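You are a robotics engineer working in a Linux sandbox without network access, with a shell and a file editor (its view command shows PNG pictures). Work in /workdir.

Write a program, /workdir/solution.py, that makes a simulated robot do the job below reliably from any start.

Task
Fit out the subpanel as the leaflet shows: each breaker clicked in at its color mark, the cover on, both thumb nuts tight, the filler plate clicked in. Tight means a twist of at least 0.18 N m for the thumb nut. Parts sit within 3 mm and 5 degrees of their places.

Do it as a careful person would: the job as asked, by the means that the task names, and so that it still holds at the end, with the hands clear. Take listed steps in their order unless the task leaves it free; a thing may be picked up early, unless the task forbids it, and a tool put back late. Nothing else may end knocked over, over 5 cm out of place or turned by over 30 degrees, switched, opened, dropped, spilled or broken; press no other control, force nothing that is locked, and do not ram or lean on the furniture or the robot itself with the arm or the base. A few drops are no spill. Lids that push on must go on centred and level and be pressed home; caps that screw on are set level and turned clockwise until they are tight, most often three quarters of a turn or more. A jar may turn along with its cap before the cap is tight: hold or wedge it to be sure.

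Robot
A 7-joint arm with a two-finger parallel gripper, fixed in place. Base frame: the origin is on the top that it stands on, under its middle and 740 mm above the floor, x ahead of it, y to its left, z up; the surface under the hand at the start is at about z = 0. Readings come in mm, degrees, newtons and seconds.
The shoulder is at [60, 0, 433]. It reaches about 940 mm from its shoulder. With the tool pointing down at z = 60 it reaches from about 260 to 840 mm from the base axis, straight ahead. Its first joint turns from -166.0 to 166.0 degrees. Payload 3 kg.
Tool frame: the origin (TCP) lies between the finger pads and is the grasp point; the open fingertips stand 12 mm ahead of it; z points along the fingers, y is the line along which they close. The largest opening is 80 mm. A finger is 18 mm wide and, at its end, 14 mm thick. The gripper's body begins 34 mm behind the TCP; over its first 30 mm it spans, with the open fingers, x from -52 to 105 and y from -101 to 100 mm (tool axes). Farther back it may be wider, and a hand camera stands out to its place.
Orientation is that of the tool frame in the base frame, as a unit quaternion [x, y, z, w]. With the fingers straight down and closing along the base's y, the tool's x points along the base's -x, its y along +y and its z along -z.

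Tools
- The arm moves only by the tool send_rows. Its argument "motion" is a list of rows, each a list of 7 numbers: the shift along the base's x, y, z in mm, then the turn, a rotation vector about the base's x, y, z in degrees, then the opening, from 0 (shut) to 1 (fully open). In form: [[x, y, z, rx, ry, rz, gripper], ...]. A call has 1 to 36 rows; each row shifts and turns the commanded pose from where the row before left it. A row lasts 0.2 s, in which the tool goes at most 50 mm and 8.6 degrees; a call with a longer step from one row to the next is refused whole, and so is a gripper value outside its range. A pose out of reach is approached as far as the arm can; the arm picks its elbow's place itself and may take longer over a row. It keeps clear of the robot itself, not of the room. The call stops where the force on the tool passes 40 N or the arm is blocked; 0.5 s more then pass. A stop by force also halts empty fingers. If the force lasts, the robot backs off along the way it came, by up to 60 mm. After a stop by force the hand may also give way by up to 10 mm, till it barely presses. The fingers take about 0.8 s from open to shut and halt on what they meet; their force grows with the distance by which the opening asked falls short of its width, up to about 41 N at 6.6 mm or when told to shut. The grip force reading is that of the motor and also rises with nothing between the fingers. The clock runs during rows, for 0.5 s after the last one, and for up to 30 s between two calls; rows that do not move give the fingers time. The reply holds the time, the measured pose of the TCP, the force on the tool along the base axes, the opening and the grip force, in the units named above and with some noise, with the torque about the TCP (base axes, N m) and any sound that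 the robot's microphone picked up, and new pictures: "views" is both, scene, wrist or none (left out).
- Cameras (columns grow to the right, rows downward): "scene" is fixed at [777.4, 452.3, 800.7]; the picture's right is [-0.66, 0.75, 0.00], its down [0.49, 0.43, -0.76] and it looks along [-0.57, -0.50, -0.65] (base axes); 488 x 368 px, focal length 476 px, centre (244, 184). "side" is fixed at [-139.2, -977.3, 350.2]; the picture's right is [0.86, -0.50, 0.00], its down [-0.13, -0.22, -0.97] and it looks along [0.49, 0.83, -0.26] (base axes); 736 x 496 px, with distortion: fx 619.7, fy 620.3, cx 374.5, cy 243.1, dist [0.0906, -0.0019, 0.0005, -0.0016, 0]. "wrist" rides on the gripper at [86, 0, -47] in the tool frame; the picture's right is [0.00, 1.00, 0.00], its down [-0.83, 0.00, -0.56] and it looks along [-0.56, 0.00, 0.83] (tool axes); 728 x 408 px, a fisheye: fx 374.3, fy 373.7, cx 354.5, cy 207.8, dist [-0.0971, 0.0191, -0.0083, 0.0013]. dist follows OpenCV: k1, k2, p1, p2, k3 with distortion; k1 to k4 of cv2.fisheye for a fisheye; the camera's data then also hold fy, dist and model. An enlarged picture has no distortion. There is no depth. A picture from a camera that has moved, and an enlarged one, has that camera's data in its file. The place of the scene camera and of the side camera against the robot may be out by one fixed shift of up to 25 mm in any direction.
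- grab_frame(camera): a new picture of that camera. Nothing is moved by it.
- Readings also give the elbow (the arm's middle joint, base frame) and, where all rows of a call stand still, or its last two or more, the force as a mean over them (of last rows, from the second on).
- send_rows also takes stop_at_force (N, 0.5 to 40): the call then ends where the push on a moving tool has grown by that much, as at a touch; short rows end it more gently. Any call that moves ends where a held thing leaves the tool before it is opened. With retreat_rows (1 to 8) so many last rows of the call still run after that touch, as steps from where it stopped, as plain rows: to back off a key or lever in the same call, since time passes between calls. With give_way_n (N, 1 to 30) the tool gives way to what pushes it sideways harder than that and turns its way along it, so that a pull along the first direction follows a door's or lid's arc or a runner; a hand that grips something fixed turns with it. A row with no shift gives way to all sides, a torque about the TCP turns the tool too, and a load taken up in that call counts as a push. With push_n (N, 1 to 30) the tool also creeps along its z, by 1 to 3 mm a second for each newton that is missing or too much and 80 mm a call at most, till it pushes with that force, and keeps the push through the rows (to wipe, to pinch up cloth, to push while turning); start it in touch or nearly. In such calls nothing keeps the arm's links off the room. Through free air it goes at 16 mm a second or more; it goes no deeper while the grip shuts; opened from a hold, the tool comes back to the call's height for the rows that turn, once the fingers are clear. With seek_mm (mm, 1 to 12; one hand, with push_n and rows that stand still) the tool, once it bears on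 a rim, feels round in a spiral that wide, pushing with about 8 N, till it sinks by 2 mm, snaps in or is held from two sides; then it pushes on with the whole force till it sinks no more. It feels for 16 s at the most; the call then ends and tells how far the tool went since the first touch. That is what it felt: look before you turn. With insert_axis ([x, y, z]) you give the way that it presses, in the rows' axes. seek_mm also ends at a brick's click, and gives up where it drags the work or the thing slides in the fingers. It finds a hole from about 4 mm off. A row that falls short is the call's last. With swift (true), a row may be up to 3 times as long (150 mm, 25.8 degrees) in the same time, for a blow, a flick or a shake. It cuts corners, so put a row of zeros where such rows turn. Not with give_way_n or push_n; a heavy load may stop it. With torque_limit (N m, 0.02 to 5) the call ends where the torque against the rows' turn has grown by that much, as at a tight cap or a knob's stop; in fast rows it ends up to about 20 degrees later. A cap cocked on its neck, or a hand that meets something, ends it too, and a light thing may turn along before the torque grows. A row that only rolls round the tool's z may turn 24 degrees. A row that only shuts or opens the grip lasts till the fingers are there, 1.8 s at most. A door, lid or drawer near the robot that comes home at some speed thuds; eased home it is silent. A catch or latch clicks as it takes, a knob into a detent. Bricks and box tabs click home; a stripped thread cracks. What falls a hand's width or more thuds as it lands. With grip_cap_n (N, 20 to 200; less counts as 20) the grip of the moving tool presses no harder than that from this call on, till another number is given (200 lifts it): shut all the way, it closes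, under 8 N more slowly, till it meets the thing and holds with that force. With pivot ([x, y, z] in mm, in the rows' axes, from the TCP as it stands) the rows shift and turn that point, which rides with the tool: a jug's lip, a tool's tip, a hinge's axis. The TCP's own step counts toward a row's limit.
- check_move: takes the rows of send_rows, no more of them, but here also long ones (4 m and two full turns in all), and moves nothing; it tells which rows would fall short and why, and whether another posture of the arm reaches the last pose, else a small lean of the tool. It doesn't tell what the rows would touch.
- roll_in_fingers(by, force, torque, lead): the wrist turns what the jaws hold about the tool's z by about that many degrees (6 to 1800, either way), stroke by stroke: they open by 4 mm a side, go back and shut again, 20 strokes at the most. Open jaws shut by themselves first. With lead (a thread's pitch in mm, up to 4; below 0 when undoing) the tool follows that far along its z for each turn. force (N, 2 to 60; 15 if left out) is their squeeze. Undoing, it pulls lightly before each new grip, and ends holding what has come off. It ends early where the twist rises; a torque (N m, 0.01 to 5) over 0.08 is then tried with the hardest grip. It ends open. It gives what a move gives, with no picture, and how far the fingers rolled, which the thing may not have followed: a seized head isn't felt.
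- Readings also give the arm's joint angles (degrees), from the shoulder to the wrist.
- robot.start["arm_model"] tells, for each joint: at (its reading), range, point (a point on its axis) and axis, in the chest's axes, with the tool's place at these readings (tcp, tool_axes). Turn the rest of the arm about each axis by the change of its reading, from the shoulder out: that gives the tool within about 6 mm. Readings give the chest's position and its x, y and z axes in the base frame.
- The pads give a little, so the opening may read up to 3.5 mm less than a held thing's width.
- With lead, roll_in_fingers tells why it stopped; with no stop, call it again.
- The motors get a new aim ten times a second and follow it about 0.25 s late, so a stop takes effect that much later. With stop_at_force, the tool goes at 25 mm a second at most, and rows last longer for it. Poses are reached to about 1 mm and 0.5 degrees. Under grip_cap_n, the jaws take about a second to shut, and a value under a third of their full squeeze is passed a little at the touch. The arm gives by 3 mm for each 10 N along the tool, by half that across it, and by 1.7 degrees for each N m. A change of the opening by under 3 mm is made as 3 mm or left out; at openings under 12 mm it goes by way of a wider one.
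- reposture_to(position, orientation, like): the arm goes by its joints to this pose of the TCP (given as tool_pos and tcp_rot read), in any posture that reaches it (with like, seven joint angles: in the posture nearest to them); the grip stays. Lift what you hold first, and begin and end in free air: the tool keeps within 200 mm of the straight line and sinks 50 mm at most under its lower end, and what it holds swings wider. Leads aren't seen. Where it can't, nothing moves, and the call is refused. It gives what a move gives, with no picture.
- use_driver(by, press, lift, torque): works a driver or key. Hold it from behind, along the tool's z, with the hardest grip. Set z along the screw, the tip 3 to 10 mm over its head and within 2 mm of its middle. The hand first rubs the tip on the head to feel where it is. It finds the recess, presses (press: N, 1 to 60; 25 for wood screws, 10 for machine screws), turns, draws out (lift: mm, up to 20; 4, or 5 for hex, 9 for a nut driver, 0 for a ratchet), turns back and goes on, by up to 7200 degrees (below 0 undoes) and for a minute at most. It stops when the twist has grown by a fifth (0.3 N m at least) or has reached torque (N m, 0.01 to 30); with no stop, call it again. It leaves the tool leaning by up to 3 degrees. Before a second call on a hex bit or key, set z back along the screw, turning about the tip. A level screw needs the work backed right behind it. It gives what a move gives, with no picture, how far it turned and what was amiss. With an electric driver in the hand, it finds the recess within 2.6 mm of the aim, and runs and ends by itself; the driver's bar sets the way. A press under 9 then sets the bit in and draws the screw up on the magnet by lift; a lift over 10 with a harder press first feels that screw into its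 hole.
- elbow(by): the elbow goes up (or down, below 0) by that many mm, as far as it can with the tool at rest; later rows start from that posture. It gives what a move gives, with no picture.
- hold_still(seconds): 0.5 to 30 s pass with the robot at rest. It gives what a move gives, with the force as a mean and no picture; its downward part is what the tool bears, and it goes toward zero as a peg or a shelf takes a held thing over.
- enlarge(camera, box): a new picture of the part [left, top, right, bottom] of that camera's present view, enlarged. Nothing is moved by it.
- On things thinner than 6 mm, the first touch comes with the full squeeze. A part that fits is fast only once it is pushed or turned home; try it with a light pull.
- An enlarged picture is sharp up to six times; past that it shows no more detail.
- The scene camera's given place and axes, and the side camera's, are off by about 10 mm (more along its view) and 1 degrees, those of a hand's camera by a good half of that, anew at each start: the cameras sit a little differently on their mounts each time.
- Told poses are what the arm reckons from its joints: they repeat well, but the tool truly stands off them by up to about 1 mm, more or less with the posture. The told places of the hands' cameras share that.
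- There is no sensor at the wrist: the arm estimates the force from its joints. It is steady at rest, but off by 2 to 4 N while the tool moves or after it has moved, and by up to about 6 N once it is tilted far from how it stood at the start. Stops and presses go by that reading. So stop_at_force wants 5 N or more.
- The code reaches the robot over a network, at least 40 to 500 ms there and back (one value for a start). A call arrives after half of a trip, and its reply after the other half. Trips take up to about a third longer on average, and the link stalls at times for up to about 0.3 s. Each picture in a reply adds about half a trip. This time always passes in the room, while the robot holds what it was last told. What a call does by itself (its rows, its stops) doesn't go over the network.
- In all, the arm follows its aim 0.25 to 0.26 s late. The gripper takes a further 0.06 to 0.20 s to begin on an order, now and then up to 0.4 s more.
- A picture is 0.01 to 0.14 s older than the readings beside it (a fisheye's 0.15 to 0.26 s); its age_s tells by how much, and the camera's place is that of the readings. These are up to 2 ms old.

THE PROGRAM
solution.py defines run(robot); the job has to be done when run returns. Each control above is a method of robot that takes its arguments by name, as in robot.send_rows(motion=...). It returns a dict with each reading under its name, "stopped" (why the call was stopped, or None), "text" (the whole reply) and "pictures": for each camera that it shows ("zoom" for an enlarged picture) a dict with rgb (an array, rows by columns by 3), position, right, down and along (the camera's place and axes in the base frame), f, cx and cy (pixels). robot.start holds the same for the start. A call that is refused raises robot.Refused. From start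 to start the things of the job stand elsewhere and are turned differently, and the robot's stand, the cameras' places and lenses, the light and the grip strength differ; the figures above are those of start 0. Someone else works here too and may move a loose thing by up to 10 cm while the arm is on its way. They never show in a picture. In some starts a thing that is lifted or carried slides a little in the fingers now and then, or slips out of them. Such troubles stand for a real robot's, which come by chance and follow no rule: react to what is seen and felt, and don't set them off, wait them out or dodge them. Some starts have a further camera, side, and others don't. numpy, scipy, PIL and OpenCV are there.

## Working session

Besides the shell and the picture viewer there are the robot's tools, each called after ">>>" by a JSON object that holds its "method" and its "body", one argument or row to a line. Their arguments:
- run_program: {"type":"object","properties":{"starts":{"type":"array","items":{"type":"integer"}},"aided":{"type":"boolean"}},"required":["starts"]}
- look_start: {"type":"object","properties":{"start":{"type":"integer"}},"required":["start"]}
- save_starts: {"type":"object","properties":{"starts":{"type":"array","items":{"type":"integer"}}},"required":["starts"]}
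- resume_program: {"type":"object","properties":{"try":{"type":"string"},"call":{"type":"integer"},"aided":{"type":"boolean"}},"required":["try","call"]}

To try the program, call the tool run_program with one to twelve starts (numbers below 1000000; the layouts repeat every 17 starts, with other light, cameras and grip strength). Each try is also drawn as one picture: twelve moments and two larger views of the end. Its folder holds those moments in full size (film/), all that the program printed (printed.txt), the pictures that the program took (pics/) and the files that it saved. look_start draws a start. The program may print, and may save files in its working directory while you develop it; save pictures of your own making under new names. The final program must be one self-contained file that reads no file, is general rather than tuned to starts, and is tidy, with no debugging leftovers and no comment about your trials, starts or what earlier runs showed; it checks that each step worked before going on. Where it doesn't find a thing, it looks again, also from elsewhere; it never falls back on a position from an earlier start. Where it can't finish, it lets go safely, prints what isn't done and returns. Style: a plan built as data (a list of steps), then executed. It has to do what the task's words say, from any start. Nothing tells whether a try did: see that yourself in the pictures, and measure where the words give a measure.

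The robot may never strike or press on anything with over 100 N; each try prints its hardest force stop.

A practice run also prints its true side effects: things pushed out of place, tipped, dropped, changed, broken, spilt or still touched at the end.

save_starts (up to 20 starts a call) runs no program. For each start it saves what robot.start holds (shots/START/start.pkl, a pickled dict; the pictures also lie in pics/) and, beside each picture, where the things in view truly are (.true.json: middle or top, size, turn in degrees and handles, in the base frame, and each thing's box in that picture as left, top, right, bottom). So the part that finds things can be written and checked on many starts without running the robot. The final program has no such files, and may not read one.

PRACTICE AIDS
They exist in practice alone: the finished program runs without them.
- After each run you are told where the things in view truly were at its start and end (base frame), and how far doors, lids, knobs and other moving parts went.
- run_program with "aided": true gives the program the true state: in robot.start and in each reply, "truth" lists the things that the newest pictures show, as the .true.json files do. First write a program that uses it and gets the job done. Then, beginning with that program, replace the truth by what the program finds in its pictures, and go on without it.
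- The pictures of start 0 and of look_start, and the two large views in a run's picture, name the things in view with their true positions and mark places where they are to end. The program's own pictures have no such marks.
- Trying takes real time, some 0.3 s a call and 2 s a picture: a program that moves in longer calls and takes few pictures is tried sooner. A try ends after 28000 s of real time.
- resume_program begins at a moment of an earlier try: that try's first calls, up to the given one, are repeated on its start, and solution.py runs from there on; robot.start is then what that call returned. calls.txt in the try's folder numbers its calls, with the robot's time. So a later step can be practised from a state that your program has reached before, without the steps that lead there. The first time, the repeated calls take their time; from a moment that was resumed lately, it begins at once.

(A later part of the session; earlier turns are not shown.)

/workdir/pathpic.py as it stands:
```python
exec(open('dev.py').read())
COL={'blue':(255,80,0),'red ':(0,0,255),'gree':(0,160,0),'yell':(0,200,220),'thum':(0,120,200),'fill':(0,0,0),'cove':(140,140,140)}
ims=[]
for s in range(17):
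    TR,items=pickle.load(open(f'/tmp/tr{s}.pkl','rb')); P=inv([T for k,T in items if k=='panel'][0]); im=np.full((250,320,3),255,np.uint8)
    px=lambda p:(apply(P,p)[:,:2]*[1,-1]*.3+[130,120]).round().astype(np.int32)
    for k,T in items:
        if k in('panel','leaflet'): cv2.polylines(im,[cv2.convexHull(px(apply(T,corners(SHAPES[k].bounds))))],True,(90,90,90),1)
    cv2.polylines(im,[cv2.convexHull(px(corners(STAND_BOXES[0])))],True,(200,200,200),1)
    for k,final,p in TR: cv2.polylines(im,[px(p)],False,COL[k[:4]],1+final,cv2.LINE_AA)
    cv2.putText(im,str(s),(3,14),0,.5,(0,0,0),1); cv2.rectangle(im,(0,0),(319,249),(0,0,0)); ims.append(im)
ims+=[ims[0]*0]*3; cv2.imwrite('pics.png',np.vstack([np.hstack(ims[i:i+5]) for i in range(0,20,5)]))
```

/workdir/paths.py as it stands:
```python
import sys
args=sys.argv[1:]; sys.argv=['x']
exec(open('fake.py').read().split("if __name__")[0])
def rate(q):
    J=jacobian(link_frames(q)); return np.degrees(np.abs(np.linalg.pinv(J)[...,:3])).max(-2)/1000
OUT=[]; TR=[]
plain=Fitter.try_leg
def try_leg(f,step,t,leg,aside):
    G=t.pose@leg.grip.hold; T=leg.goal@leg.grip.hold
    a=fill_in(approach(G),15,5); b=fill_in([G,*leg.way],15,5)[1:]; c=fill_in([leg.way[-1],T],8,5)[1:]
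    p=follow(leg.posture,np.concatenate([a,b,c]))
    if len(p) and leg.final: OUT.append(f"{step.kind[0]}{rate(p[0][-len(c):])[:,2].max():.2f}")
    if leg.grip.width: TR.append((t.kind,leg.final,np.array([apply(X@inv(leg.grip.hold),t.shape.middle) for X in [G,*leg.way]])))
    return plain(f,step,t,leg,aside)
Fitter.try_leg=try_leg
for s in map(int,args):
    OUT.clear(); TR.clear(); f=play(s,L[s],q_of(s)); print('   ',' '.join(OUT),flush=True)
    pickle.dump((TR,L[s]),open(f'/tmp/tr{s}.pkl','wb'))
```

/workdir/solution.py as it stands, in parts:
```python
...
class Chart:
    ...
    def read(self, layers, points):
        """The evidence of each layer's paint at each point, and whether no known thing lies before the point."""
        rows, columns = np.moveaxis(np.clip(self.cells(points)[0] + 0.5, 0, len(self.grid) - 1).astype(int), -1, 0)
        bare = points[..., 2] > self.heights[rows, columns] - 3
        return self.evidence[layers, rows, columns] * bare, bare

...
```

```bash
cd /workdir && ls && cat opt.json && cat mk.sh && cat wrap.py && wc -l src/*.py && cat lg.sh && cat paths.sh
```

```text
around.py
around2.py
ba.py
c1.py
c2.py
c3.py
cal.py
cases.txt
conft.py
crop.py
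d5.py
dev.py
drops.py
e1.py
e2.py
e3.py
e4.py
e5.py
e6.py
ed1.py
ed10.py
ed11.py
ed12.py
ed13.py
ed2.py
ed3.py
ed4.py
ed5.py
ed6.py
ed7.py
ed8.py
ed9.py
edge.py
edge_0_1_2_3_4_5_6_7.txt
edge_8_9_10_11_12_13_14_15_16.txt
ev1.py
evm.py
ex.py
exp_base.py
exp_drop.py
exp_drop2.py
exp_hand.py
exp_nut.py
exp_press.py
exp_press2.py
f1.py
fake.py
fitdev.py
found.pkl
head.py
holds.py
holdset.pkl
holdt.py
id1.txt
id2.txt
idall.py
idt.png
idt.py
kin.py
layouts.pkl
lg.sh
lgd.sh
lib0.py
lint.py
mk.sh
mont.py
n1.py
n2.py
n3.py
n4.py
nl.py
nuts.py
opt.json
ortho.png
ortho.py
pant.py
pathpic.py
paths.py
paths.sh
pics
pics.png
pics.py
q1.py
q2.py
q3.py
q4.py
q5.py
q6.py
resc.py
rest.txt
rum.py
rum.sh
runs
s1.txt
s2.txt
sd.py
shots
sing.py
snaps.sh
solution.py
solution_030.py
solution_034.py
src
src_025
src_030
src_031
src_032
src_033
src_034
start0
sub.py
t1.py
t10.py
t11.py
t12.py
t13.py
t14.py
t15.py
t16.py
t17.py
t18.py
t19.py
t2.py
t20.py
t21.py
t22.py
t3.py
t4.py
t5.py
t6.py
t7.py
t8.py
t9.py
tri.py
truth.py
v
wrap.py
x0.npy
{"recovers":14}
#!/bin/bash
cat src/[a-h]_*.py $@ > solution.py


# ======== development wrapper ========
import sys,pickle,os,json,time,traceback
np.set_printoptions(suppress=True,precision=2,linewidth=190)
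_BORING=('clock','tool_pos','tcp_rot','force','mean force','moment','finger_gap','grasp_force','joint angles','elbow','chest position','chest axes',"joints allow a turn about the tool's z of",'stops so far')
class _Spy:
    def __init__(s,robot,n=0): s._r=robot; s.start=robot.start; s.Refused=robot.Refused; s.n=n; s.clock=0; s.truth=None; s.pics=0
    def __getattr__(s,name):
        f=getattr(s._r,name)
        def g(**kw):
            s.n+=1
            try: r=f(**kw)
            except s.Refused as e: print(f'   #{s.n} {name} REFUSED {e}'); raise
            s.clock=r.get('clock',s.clock)
            if r.get('truth'): s.truth=r['truth']
            extra=[l[:230] for l in r['text'].split('\n') if l.split(':')[0] not in _BORING and l.strip()]
            if name in('grab_frame','enlarge'): s.pics+=1; print(f'   #{s.n} {name} pic{s.pics}',file=_CALLS)
            else:
                o={k:v for k,v in kw.items() if k not in('motion','position','orientation','like')}
                d=np.sum(kw['motion'],0)[:6].round(1) if 'motion' in kw else ''
                print(f'   #{s.n} {s.clock:.1f} {name} {len(kw.get("motion",""))} {d} {o} -> {r.get("tool_pos")} F{r.get("force")} gap {r.get("finger_gap")} {extra}',file=_CALLS)
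                if any(('stopped' in l and 'as much as was asked' not in l) or 'reach' in l or 'heard' in l or ('short' in l and 'none' not in l) for l in extra) or name=='roll_in_fingers' or 'seek_mm' in kw: print(f'      #{s.n} {name}',extra)
            return r
        return g
def _wrap(cls,name,after=None,before=None):
    f=getattr(cls,name) if isinstance(cls,type) else cls[name]
    def g(*a,**k):
        c=before(*a,**k) if before else None
        r=f(*a,**k)
        if after: after(r,c,*a,**k)
        return r
    if isinstance(cls,type): setattr(cls,name,g)
    else: cls[name]=g
def _six(T): return np.r_[T[:3,3],rotvec(T[:3,:3])]
def _say(*a): print(f'[{_SPY.n} t{_SPY.clock:.0f} p{_SPY.pics}]',*a)
def _truth(th):
    c=[np.array(t['centre']) for t in (_SPY.truth or []) if 'yaw' in t]
    if not c: return ''
    d=min((th.middle-x for x in c),key=np.linalg.norm); return f'err {d.round(1)}'
_wrap(globals(),'align',lambda r,c,m,p,s:_say('align',len(s),_six(r[0]),'panel',r[1][:3,3],round(yaw_of(r[1]),2),'res',[round(float(np.sqrt(((v.pixels(apply(inv(v.told@r[0])@r[1],P))-u)**2).mean())),2) for v,P,u in s]))
_wrap(globals(),'identify',lambda r,c,v,p:_say('identify',p[:2].round(),(r.kind,r.middle.round(),r.pose[2,:3].round(),_truth(r)) if r else None))
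_LAST=[None]
_wrap(globals(),'locate',lambda r,c,*a,**k:_LAST.__setitem__(0,r))
_wrap(Lookout,'find_large',lambda r,c,*a:_say('found',r[0].kind,r[0].middle,round(yaw_of(r[0].pose),1),np.round(_LAST[0][1:3],2),_truth(r[0])))
_wrap(Lookout,'confirm',lambda r,c,l,t:_say('confirm',r,t.kind,np.round(_LAST[0][1:3],2),'moved',np.round(apart(c,t.pose),1),t.middle,_truth(t)),lambda l,t:t.pose)
_wrap(Lookout,'hold_of',lambda r,c,l,t,h:_say('hold',round(r[1],2),'tool-frame shift',(apply(inv(r[0]),t.middle*0+h[:3,3])).round(2),'turn',rotvec((inv(r[0])@h)[:3,:3]).round(1)))
_wrap(Rummage,'locate',lambda r,c,s,reg:_say('rummage',reg.mean(0)[:2].round(),round(np.ptp(reg[:,0])/2),len(s.charts),round(r[0],2),apply(r[1],s.shape.middle).round(1),r[1][2,:3].round(2),_truth(type('t',(),dict(middle=apply(r[1],s.shape.middle))))))
_wrap(Lookout,'seek',lambda r,c,l,k,*a:_say('seek',k,c,'->',l.missing([k]),[(t.middle.round(),t.astray) for t in l.bench.all(k) if not t.fitted]) if c else None,lambda l,k,*a:l.missing([k]))
_wrap(Lookout,'glance',before=lambda l,p:_say('glance',p.round()))
_wrap(Fitter,'lower',lambda r,c,f,T,**k:_say('lower',round(r,2),'off',(f.hand.pose[:2,3]-T[:2,3]).round(2),f.hand.force))
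_wrap(Fitter,'take',lambda r,c,f,t,l:_say('took gap',f.hand.gap,'off',_six(inv(t.pose@l.grip.hold)@f.hand.pose)))
_wrap(Fitter,'feel_in',lambda r,c,f,T,*a:_say('feel',r,'off',apply(inv(f.lookout.panel.pose),[f.hand.pose[:3,3]])[0]-apply(inv(f.lookout.panel.pose),[T[:3,3]])[0]))
_REC=[0]
def _rec(f):
    _say('RECOVER'); _REC[0]+=1
    if _REC[0]>_OPT.get('recovers',9): raise RuntimeError('too many recoveries')
_wrap(Fitter,'recover',before=_rec)
_wrap(Hand,'roll',lambda r,c,h,d,s,**k:_say('roll',round(d),s,r,round(h.joints[6]-c),round(h.pose[2,3],1)) if k and not r else None,lambda h,*a,**k:h.joints[6])
def _save(f):
    pickle.dump(dict(things=[(t.kind,t.pose,t.fitted,t.astray) for t in f.bench.things],firm=f.bench.feet,ground=f.bench.ground,catches=f.hand.catches,mount=f.hand.mount,plan=[s.words for s in _PLAN],n=_SPY.n,opening=f.hand.opening),open(f'state_{_SPY.n}.pkl','wb'))
def _chosen(r,t0,f,step,b):
    if r: th,leg,_=r; _say('LEG',step.words,'final' if leg.final else 'slide' if not leg.grip.width else 'stage',f'cost {leg.cost:.0f} tilt {tilt_of(th.pose@leg.grip.hold):.0f} w {leg.grip.width:.0f}',th.middle.round(),'->',leg.goal[:3,3].round(),leg.posture.round(),f'{time.process_time()-t0:.1f}s')
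    else: _say('NO LEG',step.words)
_wrap(Fitter,'choose',_chosen,lambda f,*a:(_save(f),time.process_time())[1])
_wrap(Fitter,'press_breakers',lambda r,c,f,s:_say('STEP',s.words,'catches',c,'->',f.hand.catches),lambda f,s:f.hand.catches)
_wrap(Fitter,'fit',lambda r,c,f,s:_say('STEP',s.words,r,f'real {time.time()-_T0:.0f}'))
_plain_run=run
def run(robot):
    global _SPY,_CALLS,_PLAN,_T0,_OPT
    sys.stdout=open('log.txt','w',buffering=1); _CALLS=open('moves.txt','w',buffering=1); _T0=time.time()
    _OPT=opt=json.load(open('/workdir/opt.json')); st=pickle.load(open(opt['state'],'rb')) if opt.get('state') else None
    _SPY=_Spy(robot,st['n'] if st else 0)
    f=Fitter(_SPY); _PLAN=build_plan()
    try:
        if opt.get('exp'):
            exec(open(opt['exp']).read(),dict(globals(),f=f,hand=f.hand,st=st,robot=_SPY)); return
        if st:
            f.bench.things=[Thing(*t) for t in st['things']]; f.bench.feet=st['firm']; f.bench.ground=st.get('ground',cv2.convexHull(st['firm'])); f.hand.catches=st.get('catches',opt.get('catches',0)); f.hand.mount=st['mount']; f.hand.opening=st['opening']; f.lookout.look()
            _PLAN[:]=[s for s in _PLAN if s.words in st['plan']]
        else: f.lookout.survey(); _save(f)
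        if 'only' in opt: _PLAN[:]=[s for k,s in enumerate(_PLAN) if k in opt['only']]
        execute(f,_PLAN)
    except Trouble as t: print('Giving up',t)
    except Exception: print(traceback.format_exc())
    print('LEFT',[s.words for s in _PLAN],f.doubts)
   114 src/a_geom.py
   312 src/b_arm.py
   169 src/c_shapes.py
    60 src/c_view.py
   328 src/d_find.py
   154 src/e_hand.py
   411 src/f_plan.py
   302 src/g_look.py
   424 src/h_job.py
  2274 total
#!/bin/bash
# compact log view
grep -v -e 'check_move' -e 'took gap' -e ' align ' -e 'identify.*None' -e '] hold ' -e 'confirm True' runs/$1/log.txt | sed 's/; the commanded pose.*//; s/ (the readings are from after the stop)//; s/the tool went since the first touch/went/; s/stopped in row [0-9]*: //; s/the force on the tool //; s/array//g; s/it sank and bears again, or is held from two sides/sank/; s/send_rows //' | cut -c1-${2:-150}
export OMP_NUM_THREADS=1 OPENBLAS_NUM_THREADS=1
python3 paths.py 0 1 2 3 4 5 6 7 8 > s1.txt 2>&1 &  python3 paths.py 9 10 11 12 13 14 15 16 > s2.txt 2>&1; wait; cat s1.txt s2.txt | sed 's/looks. t.. v..//' | paste - -; python3 pathpic.py
```

```bash
cd /workdir && cat src/h_job.py
```

```text
# --------------------------------------------------------------------------
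# The job
# --------------------------------------------------------------------------

@dataclass(eq=False)
class Fitting:
    """A step that fits one part; places are in the panel's frame. Steps of one stage may change places."""
    stage: int
    words: str
    kind: str
    places: list
    fasten: Callable

    def run(self, fitter):
        return fitter.fit(self)


@dataclass(eq=False)
class Pressing:
    """A step that sees to it that so many catches hold, as a part can jog its neighbour out of its catch.

    The fingertips press on each breaker either side of spot, which is in the breaker's frame."""
    stage: int
    words: str
    catches: int
    spot: tuple
    opening: float

    def run(self, fitter):
        return fitter.press_breakers(self)


# Small level shifts with which a part is offered again, in the panel's frame.
WIGGLES = ((0, 0), (0, 0), (1.1, 0), (-1.1, 0), (0, 1.1), (0, -1.1))
NUT_START, NUT_TRAVEL = STUD_TOP - 3, 6.0
# The twist at which a nut counts as tight, well over what the job asks; and the last joint's stroke in turning it.
TIGHT = 0.28
STROKE = (-160.0, 70.0)


class Fitter:
    def __init__(self, robot):
        self.hand, self.bench = Hand(robot), Bench()
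        self.lookout = Lookout(self.hand, self.bench)
        self.held = None  # the thing in the fingers
        self.hold = None  # the tool in its frame
        self.trail = []  # the way it has come
        self.last_seen = {}  # for each kind, where to look first for a thing that has gone
        self.retakes = 0  # how often in this step a thing was put back for its doubtful hold
        self.rounds = Counter()  # how often each step has been begun
        self.doubts = []

    # Taking a thing and putting it down

    def reach_for(self, thing, leg):
        """Brings the hand down to the leg's grip."""
        hand, G = self.hand, thing.pose @ leg.grip.hold
        near = G @ shift(z=-28)
        hand.go(perch_over(G))
        hand.creep(near)
        hand.settle()
        hand.creep(G if leg.grip.width else shift(z=4) @ G)

    def slide(self, thing, leg):
        hand = self.hand
        self.reach_for(thing, leg)
        if hand.move(shift(z=-12) @ hand.aim, step=2, stop_at_force=6):
            raise Trouble("the fingertips found nothing to press on")
        hand.go(shift(z=-1.6) @ hand.aim, rest=1)
        step = leg.goal[:3, 3] - thing.pose[:3, 3]
        thing.pose = leg.goal
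        hand.go(pose(step) @ hand.aim, step=5, stop_at_force=18)

    def take(self, thing, leg):
        hand = self.hand
        self.reach_for(thing, leg)
        hand.jaws(0)
        if not -4.5 < hand.gap - leg.grip.width < 2 or hand.gap < 1.5:
            hand.jaws(leg.grip.opening)
            raise Trouble("the fingers did not close on it")
        self.held, self.hold, self.trail = thing, leg.grip.hold, [hand.aim]

    def carry(self, way):
        hand = self.hand
        hand.go(way[0] if self.held.astray else shift(z=12) @ hand.aim, step=20, stop_at_force=16)
        self.trail += way
        hand.go(*way, step=30, rest=2)

    def forget(self, thing, near):
        self.bench.things.remove(thing)
        self.last_seen[thing.kind] = near * [1, 1, 0]

    def check_gap(self):
        if self.hand.gap < 1.5:
            thing, self.held = self.held, None
            self.forget(thing, self.hand.pose[:3, 3])
            raise Trouble("it slipped out of the fingers")

    def check_hold(self, exact=True):
        """Follows a small slide in the fingers; after a larger one, a part that has to sit exactly is taken anew."""
        self.check_gap()
        hold, support = self.lookout.hold_of(self.held, self.hold)
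        slid, turned = apart(inv(hold), inv(self.hold))
        if exact and not self.held.astray and self.retakes < 2 and (support < 0.3 or slid > 7 or turned > 5):
            self.retakes += 1
            raise Trouble("it has slid in the fingers")
        if support > 0.2 and (slid > 2 or turned > 2.5):
            self.hold = hold

    def lower(self, T, force=7.0, past=4.0):
        """Brings the tool straight down to T until it touches; gives the height over T at which it did."""
        hand = self.hand
        if hand.aim[2, 3] - T[2, 3] < 7 or hand.move(shift(z=6) @ T, step=20, stop_at_force=force):
            hand.move(shift(z=-past) @ T, step=2, stop_at_force=force)
        self.check_gap()
        return hand.pose[2, 3] - T[2, 3]

    def let_go(self, at):
        self.held.pose, self.held = at, None
        self.hand.jaws(min(max(self.hand.gap + 14, 24), FULL_GAP))

    def set_down(self, goal):
        T = goal @ self.hold
        self.hand.go(pose([*T[:2, 3], self.hand.aim[2, 3]], T[:3, :3]))
        if self.lower(T, past=12 if self.held.astray else 4) > (25 if self.held.astray else 7):
            self.bench.spoilt.append(apply(goal, self.held.shape.middle)[:2])
            raise Trouble("it met something before it was down on the bench")
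        rest = self.held.shape.settled(goal)
        self.held.astray = apart(rest, goal)[1] > 7
        self.let_go(goal if self.held.astray else rest)

    def back_off(self):
        hand = self.hand
        hand.settle()
        if hand.aim[2, 3] < UNSEEN_TOP:
            first = shift(z=12) @ hand.aim if hand.gap < 1.5 else hand.aim @ shift(z=-28)
            hand.move(first, perch_over(hand.aim), step=25)

    def put_back(self):
        """Takes the held thing back the way it came."""
        hand, way = self.hand, self.trail[1:]
        self.check_gap()
        if way:
            way = way[min(range(len(way)), key=lambda k: apart(way[k], hand.pose)[0])::-1]
            hand.move(shift(z=max(0, way[0][2, 3] - hand.aim[2, 3])) @ hand.aim, step=15)
            self.check_gap()
            hand.move(*way, step=25)
            self.check_gap()
        with suppress(Knock):
            self.lower(self.trail[0], past=10)
        self.let_go(self.held.pose)

    def recover(self):
        """Frees the hand and draws it back."""
        if self.held:
            with suppress(Trouble):
                self.put_back()
        self.held = None
        self.back_off()

    # Fitting

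    def over(self, place, height, wiggle=(0, 0)):
        """Brings the held thing exactly over its place, and gives the tool's pose there."""
        T = place @ shift(*wiggle) @ self.hold
        self.hand.move(shift(z=height) @ T, step=20, stop_at_force=8)
        self.hand.settle()
        self.hand.move(shift(z=height) @ T, stop_at_force=8)
        return T

    def feel_in(self, T, force, slack):
        """Presses the held thing down towards T, feeling round wherever it bears; tells whether it got there."""
        hand = self.hand
        height = hand.pose[2, 3] - T[2, 3]
        for _ in range(3):
            hand.move(rest=3, push_n=force, seek_mm=4)
            before, height = height, hand.pose[2, 3] - T[2, 3]
            self.check_gap()
            if height < slack or before - height < 2:
                break
        return height < slack

    def press(self, done):
        """Presses down on what lies just under the fingertips, harder each time, till done() holds."""
        deep = shift(z=-22) @ self.hand.aim
        for force, step in ((22, 2), (30, 3), (38, 5)):
            self.hand.move(deep, step=step, stop_at_force=force)
            self.hand.settle()
            if done():
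                return

    def press_home(self, T):
        """Lets go of a thing that sits in its place and presses on its shoulders; takes it again if it has not clicked."""
        hand, released = self.hand, self.hand.aim
        hand.jaws(max(hand.gap + 5.5, 13))
        if not hand.clicked:
            hand.move(shift(z=max(0, released[2, 3] - T[2, 3])) @ T)
        self.press(lambda: hand.clicked)
        if hand.clicked:
            return True
        hand.move(released, rest=1)
        hand.jaws(0)
        return False

    def click_in(self, place, clear):
        hand = self.hand
        for earlier, wiggle in enumerate(WIGGLES):
            T = self.over(place, clear, wiggle)
            hand.sounds = ""
            if clear > 20:
                hand.move(shift(z=15) @ T, step=20, stop_at_force=8)
            if self.feel_in(T, 14, 5) and self.press_home(T):
                return
            if hand.pose[2, 3] - T[2, 3] > 25 and (earlier >= 2 or self.lookout.missing(PARTS)):
                raise Blocked("it bears on something high over its place")
            hand.go(shift(z=clear) @ T, step=10, rest=2)
            self.check_hold()
        raise Trouble("it does not click in")

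    def fit_breaker(self, place, aside):
        if np.any(aside) and not self.hand.move(pose(unit(aside) * 8 + 20 * UP) @ place @ self.hold, step=20, stop_at_force=8):
            raise Blocked("it touched something on the way to its place")
        self.click_in(pose(unit(aside)) @ place, 16 if np.any(aside) else 80)

    def press_breakers(self, step):
        hand = self.hand
        tips = [thing.pose @ shift(*step.spot) for thing in self.bench.things if thing.fitted and "breaker" in thing.kind]
        tips.sort(key=lambda T: T[:3, 3] @ T[:3, 0])
        ways = [[shift(z=50 + FINGERTIP) @ T @ turn("z", yaw) @ TOOL_DOWN for T in tips] for yaw in (0, 180)]

        def all_hold():
            return hand.catches >= step.catches

        for _ in range(2):
            if all_hold():
                return True
            hand.jaws(step.opening)
            with suppress(Trouble):
                for above in self.lookout.stand_at(ways) or []:
                    hand.go(above)
                    hand.creep(shift(z=-45) @ above)
                    self.press(all_hold)
                    hand.go(above)
            self.back_off()
        if not all_hold():
            self.doubts.append(f"{step.words}: one was heard to pop out, and not to click in again")
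        return True

    def fit_filler(self, place, aside):
        self.click_in(place, 14)

    def put_over_studs(self, place, clear, slack):
        hand = self.hand
        for wiggle in WIGGLES:
            T = self.over(place, clear, wiggle)
            if self.lower(T) < slack or self.feel_in(T, 9, slack):
                return
            hand.go(shift(z=clear) @ hand.aim, step=10, rest=2)
            self.check_hold()
        raise Trouble("it does not go over the stud")

    def fit_cover(self, place, aside):
        self.put_over_studs(place, 16, 2.5)

    def fit_nut(self, place, aside):
        """Runs the nut down in brisk strokes; it is tight once it has withstood that twist and three slow ones."""
        hand, withstood = self.hand, 0
        self.put_over_studs(place, 7, 1.6)
        if hand.pose[2, 3] < (place @ self.hold)[2, 3] - 3.5:
            self.held.pose = self.held.shape.settled(self.held.pose @ turn("y", 180))
            raise Trouble("it meets no thread, as if it were upside down")
        lowest = hand.aim[2, 3] - NUT_TRAVEL
        for _ in range(26):
            first = hand.joints[6]
            stroke, spin = (45, 3) if withstood else (max(STROKE[1] - first, 1), 20)
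            withstood = 0 if hand.roll(stroke, spin, torque_limit=TIGHT) else withstood + 1
            if withstood == 4:
                hand.roll(30, 3)  # finger tight: as far as the pads can take it
                return
            hand.jaws(36)
            hand.move(shift(z=max((first - hand.joints[6]) / 360, lowest - hand.aim[2, 3])) @ hand.aim)
            hand.roll(STROKE[0] - hand.joints[6], 20)
            hand.jaws(0)
            self.check_gap()
        if hand.move(shift(z=7) @ hand.aim, step=2, stop_at_force=6):
            raise Trouble("its thread does not take")
        self.doubts.append("tightening a thumb nut, which is on its thread but never withstood the twist")

    # A step from start to end

    def aside_of(self, step, place):
        """How far from its place a breaker comes down, to keep off those that are in."""
        offsets = [apply(inv(place), thing.middle)[0] for thing in self.bench.things if thing.fitted]
        return -14 * sum(np.sign(x) for x in offsets if abs(x) < 45) * place[:3, 0] * ("breaker" in step.kind)

    def choose(self, step, banned):
        """The next leg for the step, with a thing that is astray if that can be taken."""
        places = [self.lookout.panel.pose @ place for place in step.places]
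        aside = self.aside_of(step, places[0])
        fallen = Solids(*[(thing.pose, thing.shape.boxes) for thing in self.bench.things
                          if thing.astray and thing.kind != step.kind])
        if Solids((np.eye(4), SHAPES[step.kind].boxes)).gap(places[0][None], fallen)[0] < 0:
            return None
        planners = [Planner(self.bench, thing, places, aside, banned)
                    for thing in self.bench.all(step.kind) if not thing.fitted]
        for astray, stage in product((True, False), range(5 if self.rounds[step] > 1 else 4)):
            options = [(planner.thing, planner.leg(stage)) for planner in planners if planner.thing.astray == astray]
            if any(leg for _, leg in options):
                return *min((option for option in options if option[1]), key=lambda option: option[1].cost), aside
        return None

    def run_leg(self, step, thing, leg, aside):
        if not leg.grip.width:
            self.slide(thing, leg)
        else:
            self.take(thing, leg)
            self.carry(leg.way)
            self.check_hold(exact=leg.final)
            if leg.final:
                step.fasten(self, leg.goal, aside)
                thing.fitted, thing.astray = True, False
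                if self.held:
                    self.let_go(leg.goal)
            else:
                self.set_down(leg.goal)
        self.back_off()

    def try_leg(self, step, thing, leg, aside):
        """Runs the leg if a close look finds the thing as it was planned for; tells whether the arm could get there."""
        hand, planned = self.hand, thing.pose
        hand.jaws(leg.grip.opening)
        if not hand.swing(leg.posture, self.bench.room()):
            return False
        if not (thing.astray or self.lookout.confirm(thing)):
            self.forget(thing, thing.middle)
            raise Trouble("it is not where it was")
        if (np.array(apart(planned, thing.pose)) <= (5, 5)).all():
            if not hand.can_pass([*approach(thing.pose @ leg.grip.hold), *leg.way, leg.goal @ leg.grip.hold]):
                return False
            self.run_leg(step, thing, leg, aside)
        return True

    def look_for(self, kind, suspect):
        """Seeks what is missing of a kind, and anew what is astray or has given trouble time and again."""
        doubtful = [thing for thing in self.bench.all(kind) if thing.astray or thing is suspect]
        for thing in doubtful:
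            self.forget(thing, thing.middle)
        self.lookout.seek(kind, self.last_seen.get(kind, self.hand.pose[:3, 3] * [1, 1, 0]), bool(doubtful))

    def fit(self, step):
        """Tells whether the step got done."""
        banned, troubles, self.retakes = [], 0, 0
        thing, leg, spot, search = None, None, None, True
        for _ in range(30):
            try:
                if spot is not None and thing in self.bench.things and not self.lookout.at_panel(spot, 0):
                    self.lookout.glance(spot)
                if search:
                    self.look_for(step.kind, thing if troubles % 3 == 2 else None)
                spot, choice = None, self.choose(step, banned)
                if choice is None:
                    return False
                thing, leg, aside = choice
                before = thing.pose
                if not self.try_leg(step, thing, leg, aside):
                    banned.append(leg.posture)
                if thing.fitted:
                    return True
                search = thing.astray and thing.pose is not before
            except Trouble as trouble:
                print(f"{step.words}: {trouble}")
                spot, search = self.hand.pose[:3, 3] * [1, 1, 0], True
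                troubles += 4 if isinstance(trouble, (Knock, Blocked)) else 1
                lost = self.lookout.missing(PARTS) if isinstance(trouble, Blocked) else []
                self.last_seen.update(dict.fromkeys(lost, spot))
                self.recover()
                if isinstance(trouble, Knock) and leg:
                    banned.append(leg.posture)
                if troubles >= 12 or set(lost) - {step.kind}:
                    break
        return bool(thing and thing.fitted)


def build_plan():
    plan, slot = [], 0
    for colour, poles in MARKS:
        plan.append(Fitting(0, f"the {colour} breaker at slot {slot + 1}", f"{colour} breaker",
                            [shift(slot_x(slot, poles), SLOT_Y, SEAT)], Fitter.fit_breaker))
        slot += poles
    plan.append(Pressing(1, "pressing the breakers home", len(MARKS), (0, 0, SHOULDER_TOP), 52.0))
    plan.append(Fitting(2, "the cover", "cover", [shift(z=RIM)], Fitter.fit_cover))
    plan += [Fitting(3, f"the {side} thumb nut", "thumb nut", [shift(*stud, NUT_START)], Fitter.fit_nut)
             for side, stud in zip(("left", "right"), STUDS)]
    plan.append(Fitting(4, "the filler plate", "filler plate",
                        [flat(slot_x(slot), SLOT_Y, yaw, FILLER_SEAT) for yaw in (0, 180)], Fitter.fit_filler))
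    plan.append(Pressing(5, "the last check of the breakers", len(MARKS) + 1, (0, -8, NOSE_TOP), 22.0))
    return plan


def execute(fitter, plan):
    """Takes the steps off the plan as they get done; one that fails is tried again after the rest of its stage."""
    while plan:
        stage = [step for step in plan if step.stage == plan[0].stage]
        step = min(stage, key=fitter.rounds.__getitem__)
        if fitter.rounds[step] == 3:
            return
        fitter.rounds[step] += 1
        if step.run(fitter):
            plan.remove(step)


def run(robot):
    fitter, plan = Fitter(robot), build_plan()
    try:
        fitter.lookout.survey()
        execute(fitter, plan)
    except Trouble as trouble:
        print(f"Giving up: {trouble}")
    with suppress(Trouble):
        fitter.recover()
    undone = [step.words for step in plan] + fitter.doubts
    print("Not done: " + "; ".join(undone) if undone else "The subpanel is fitted out.")
```

```bash
cd /workdir && ls runs/034_start7000/ | head -50 && echo '{"state":"/workdir/runs/034_start7000/state_584.pkl","recovers":4}' > opt.json && ./mk.sh wrap.py && python3 -c "import ast;ast.parse(open('solution.py').read())" && cp -r src src_035 && (nohup bash paths.sh > paths_035.txt 2>&1 &)
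```

```text
calls.txt
film
film.png
log.txt
moves.txt
pics
printed.txt
solution.py
state_102.pkl
state_1132.pkl
state_125.pkl
state_1305.pkl
state_1324.pkl
state_144.pkl
state_164.pkl
state_188.pkl
state_207.pkl
state_226.pkl
state_250.pkl
state_269.pkl
state_288.pkl
state_307.pkl
state_326.pkl
state_345.pkl
state_368.pkl
state_388.pkl
state_39.pkl
state_412.pkl
state_433.pkl
state_453.pkl
state_546.pkl
state_565.pkl
state_58.pkl
state_584.pkl
state_780.pkl
state_82.pkl
state_957.pkl
```

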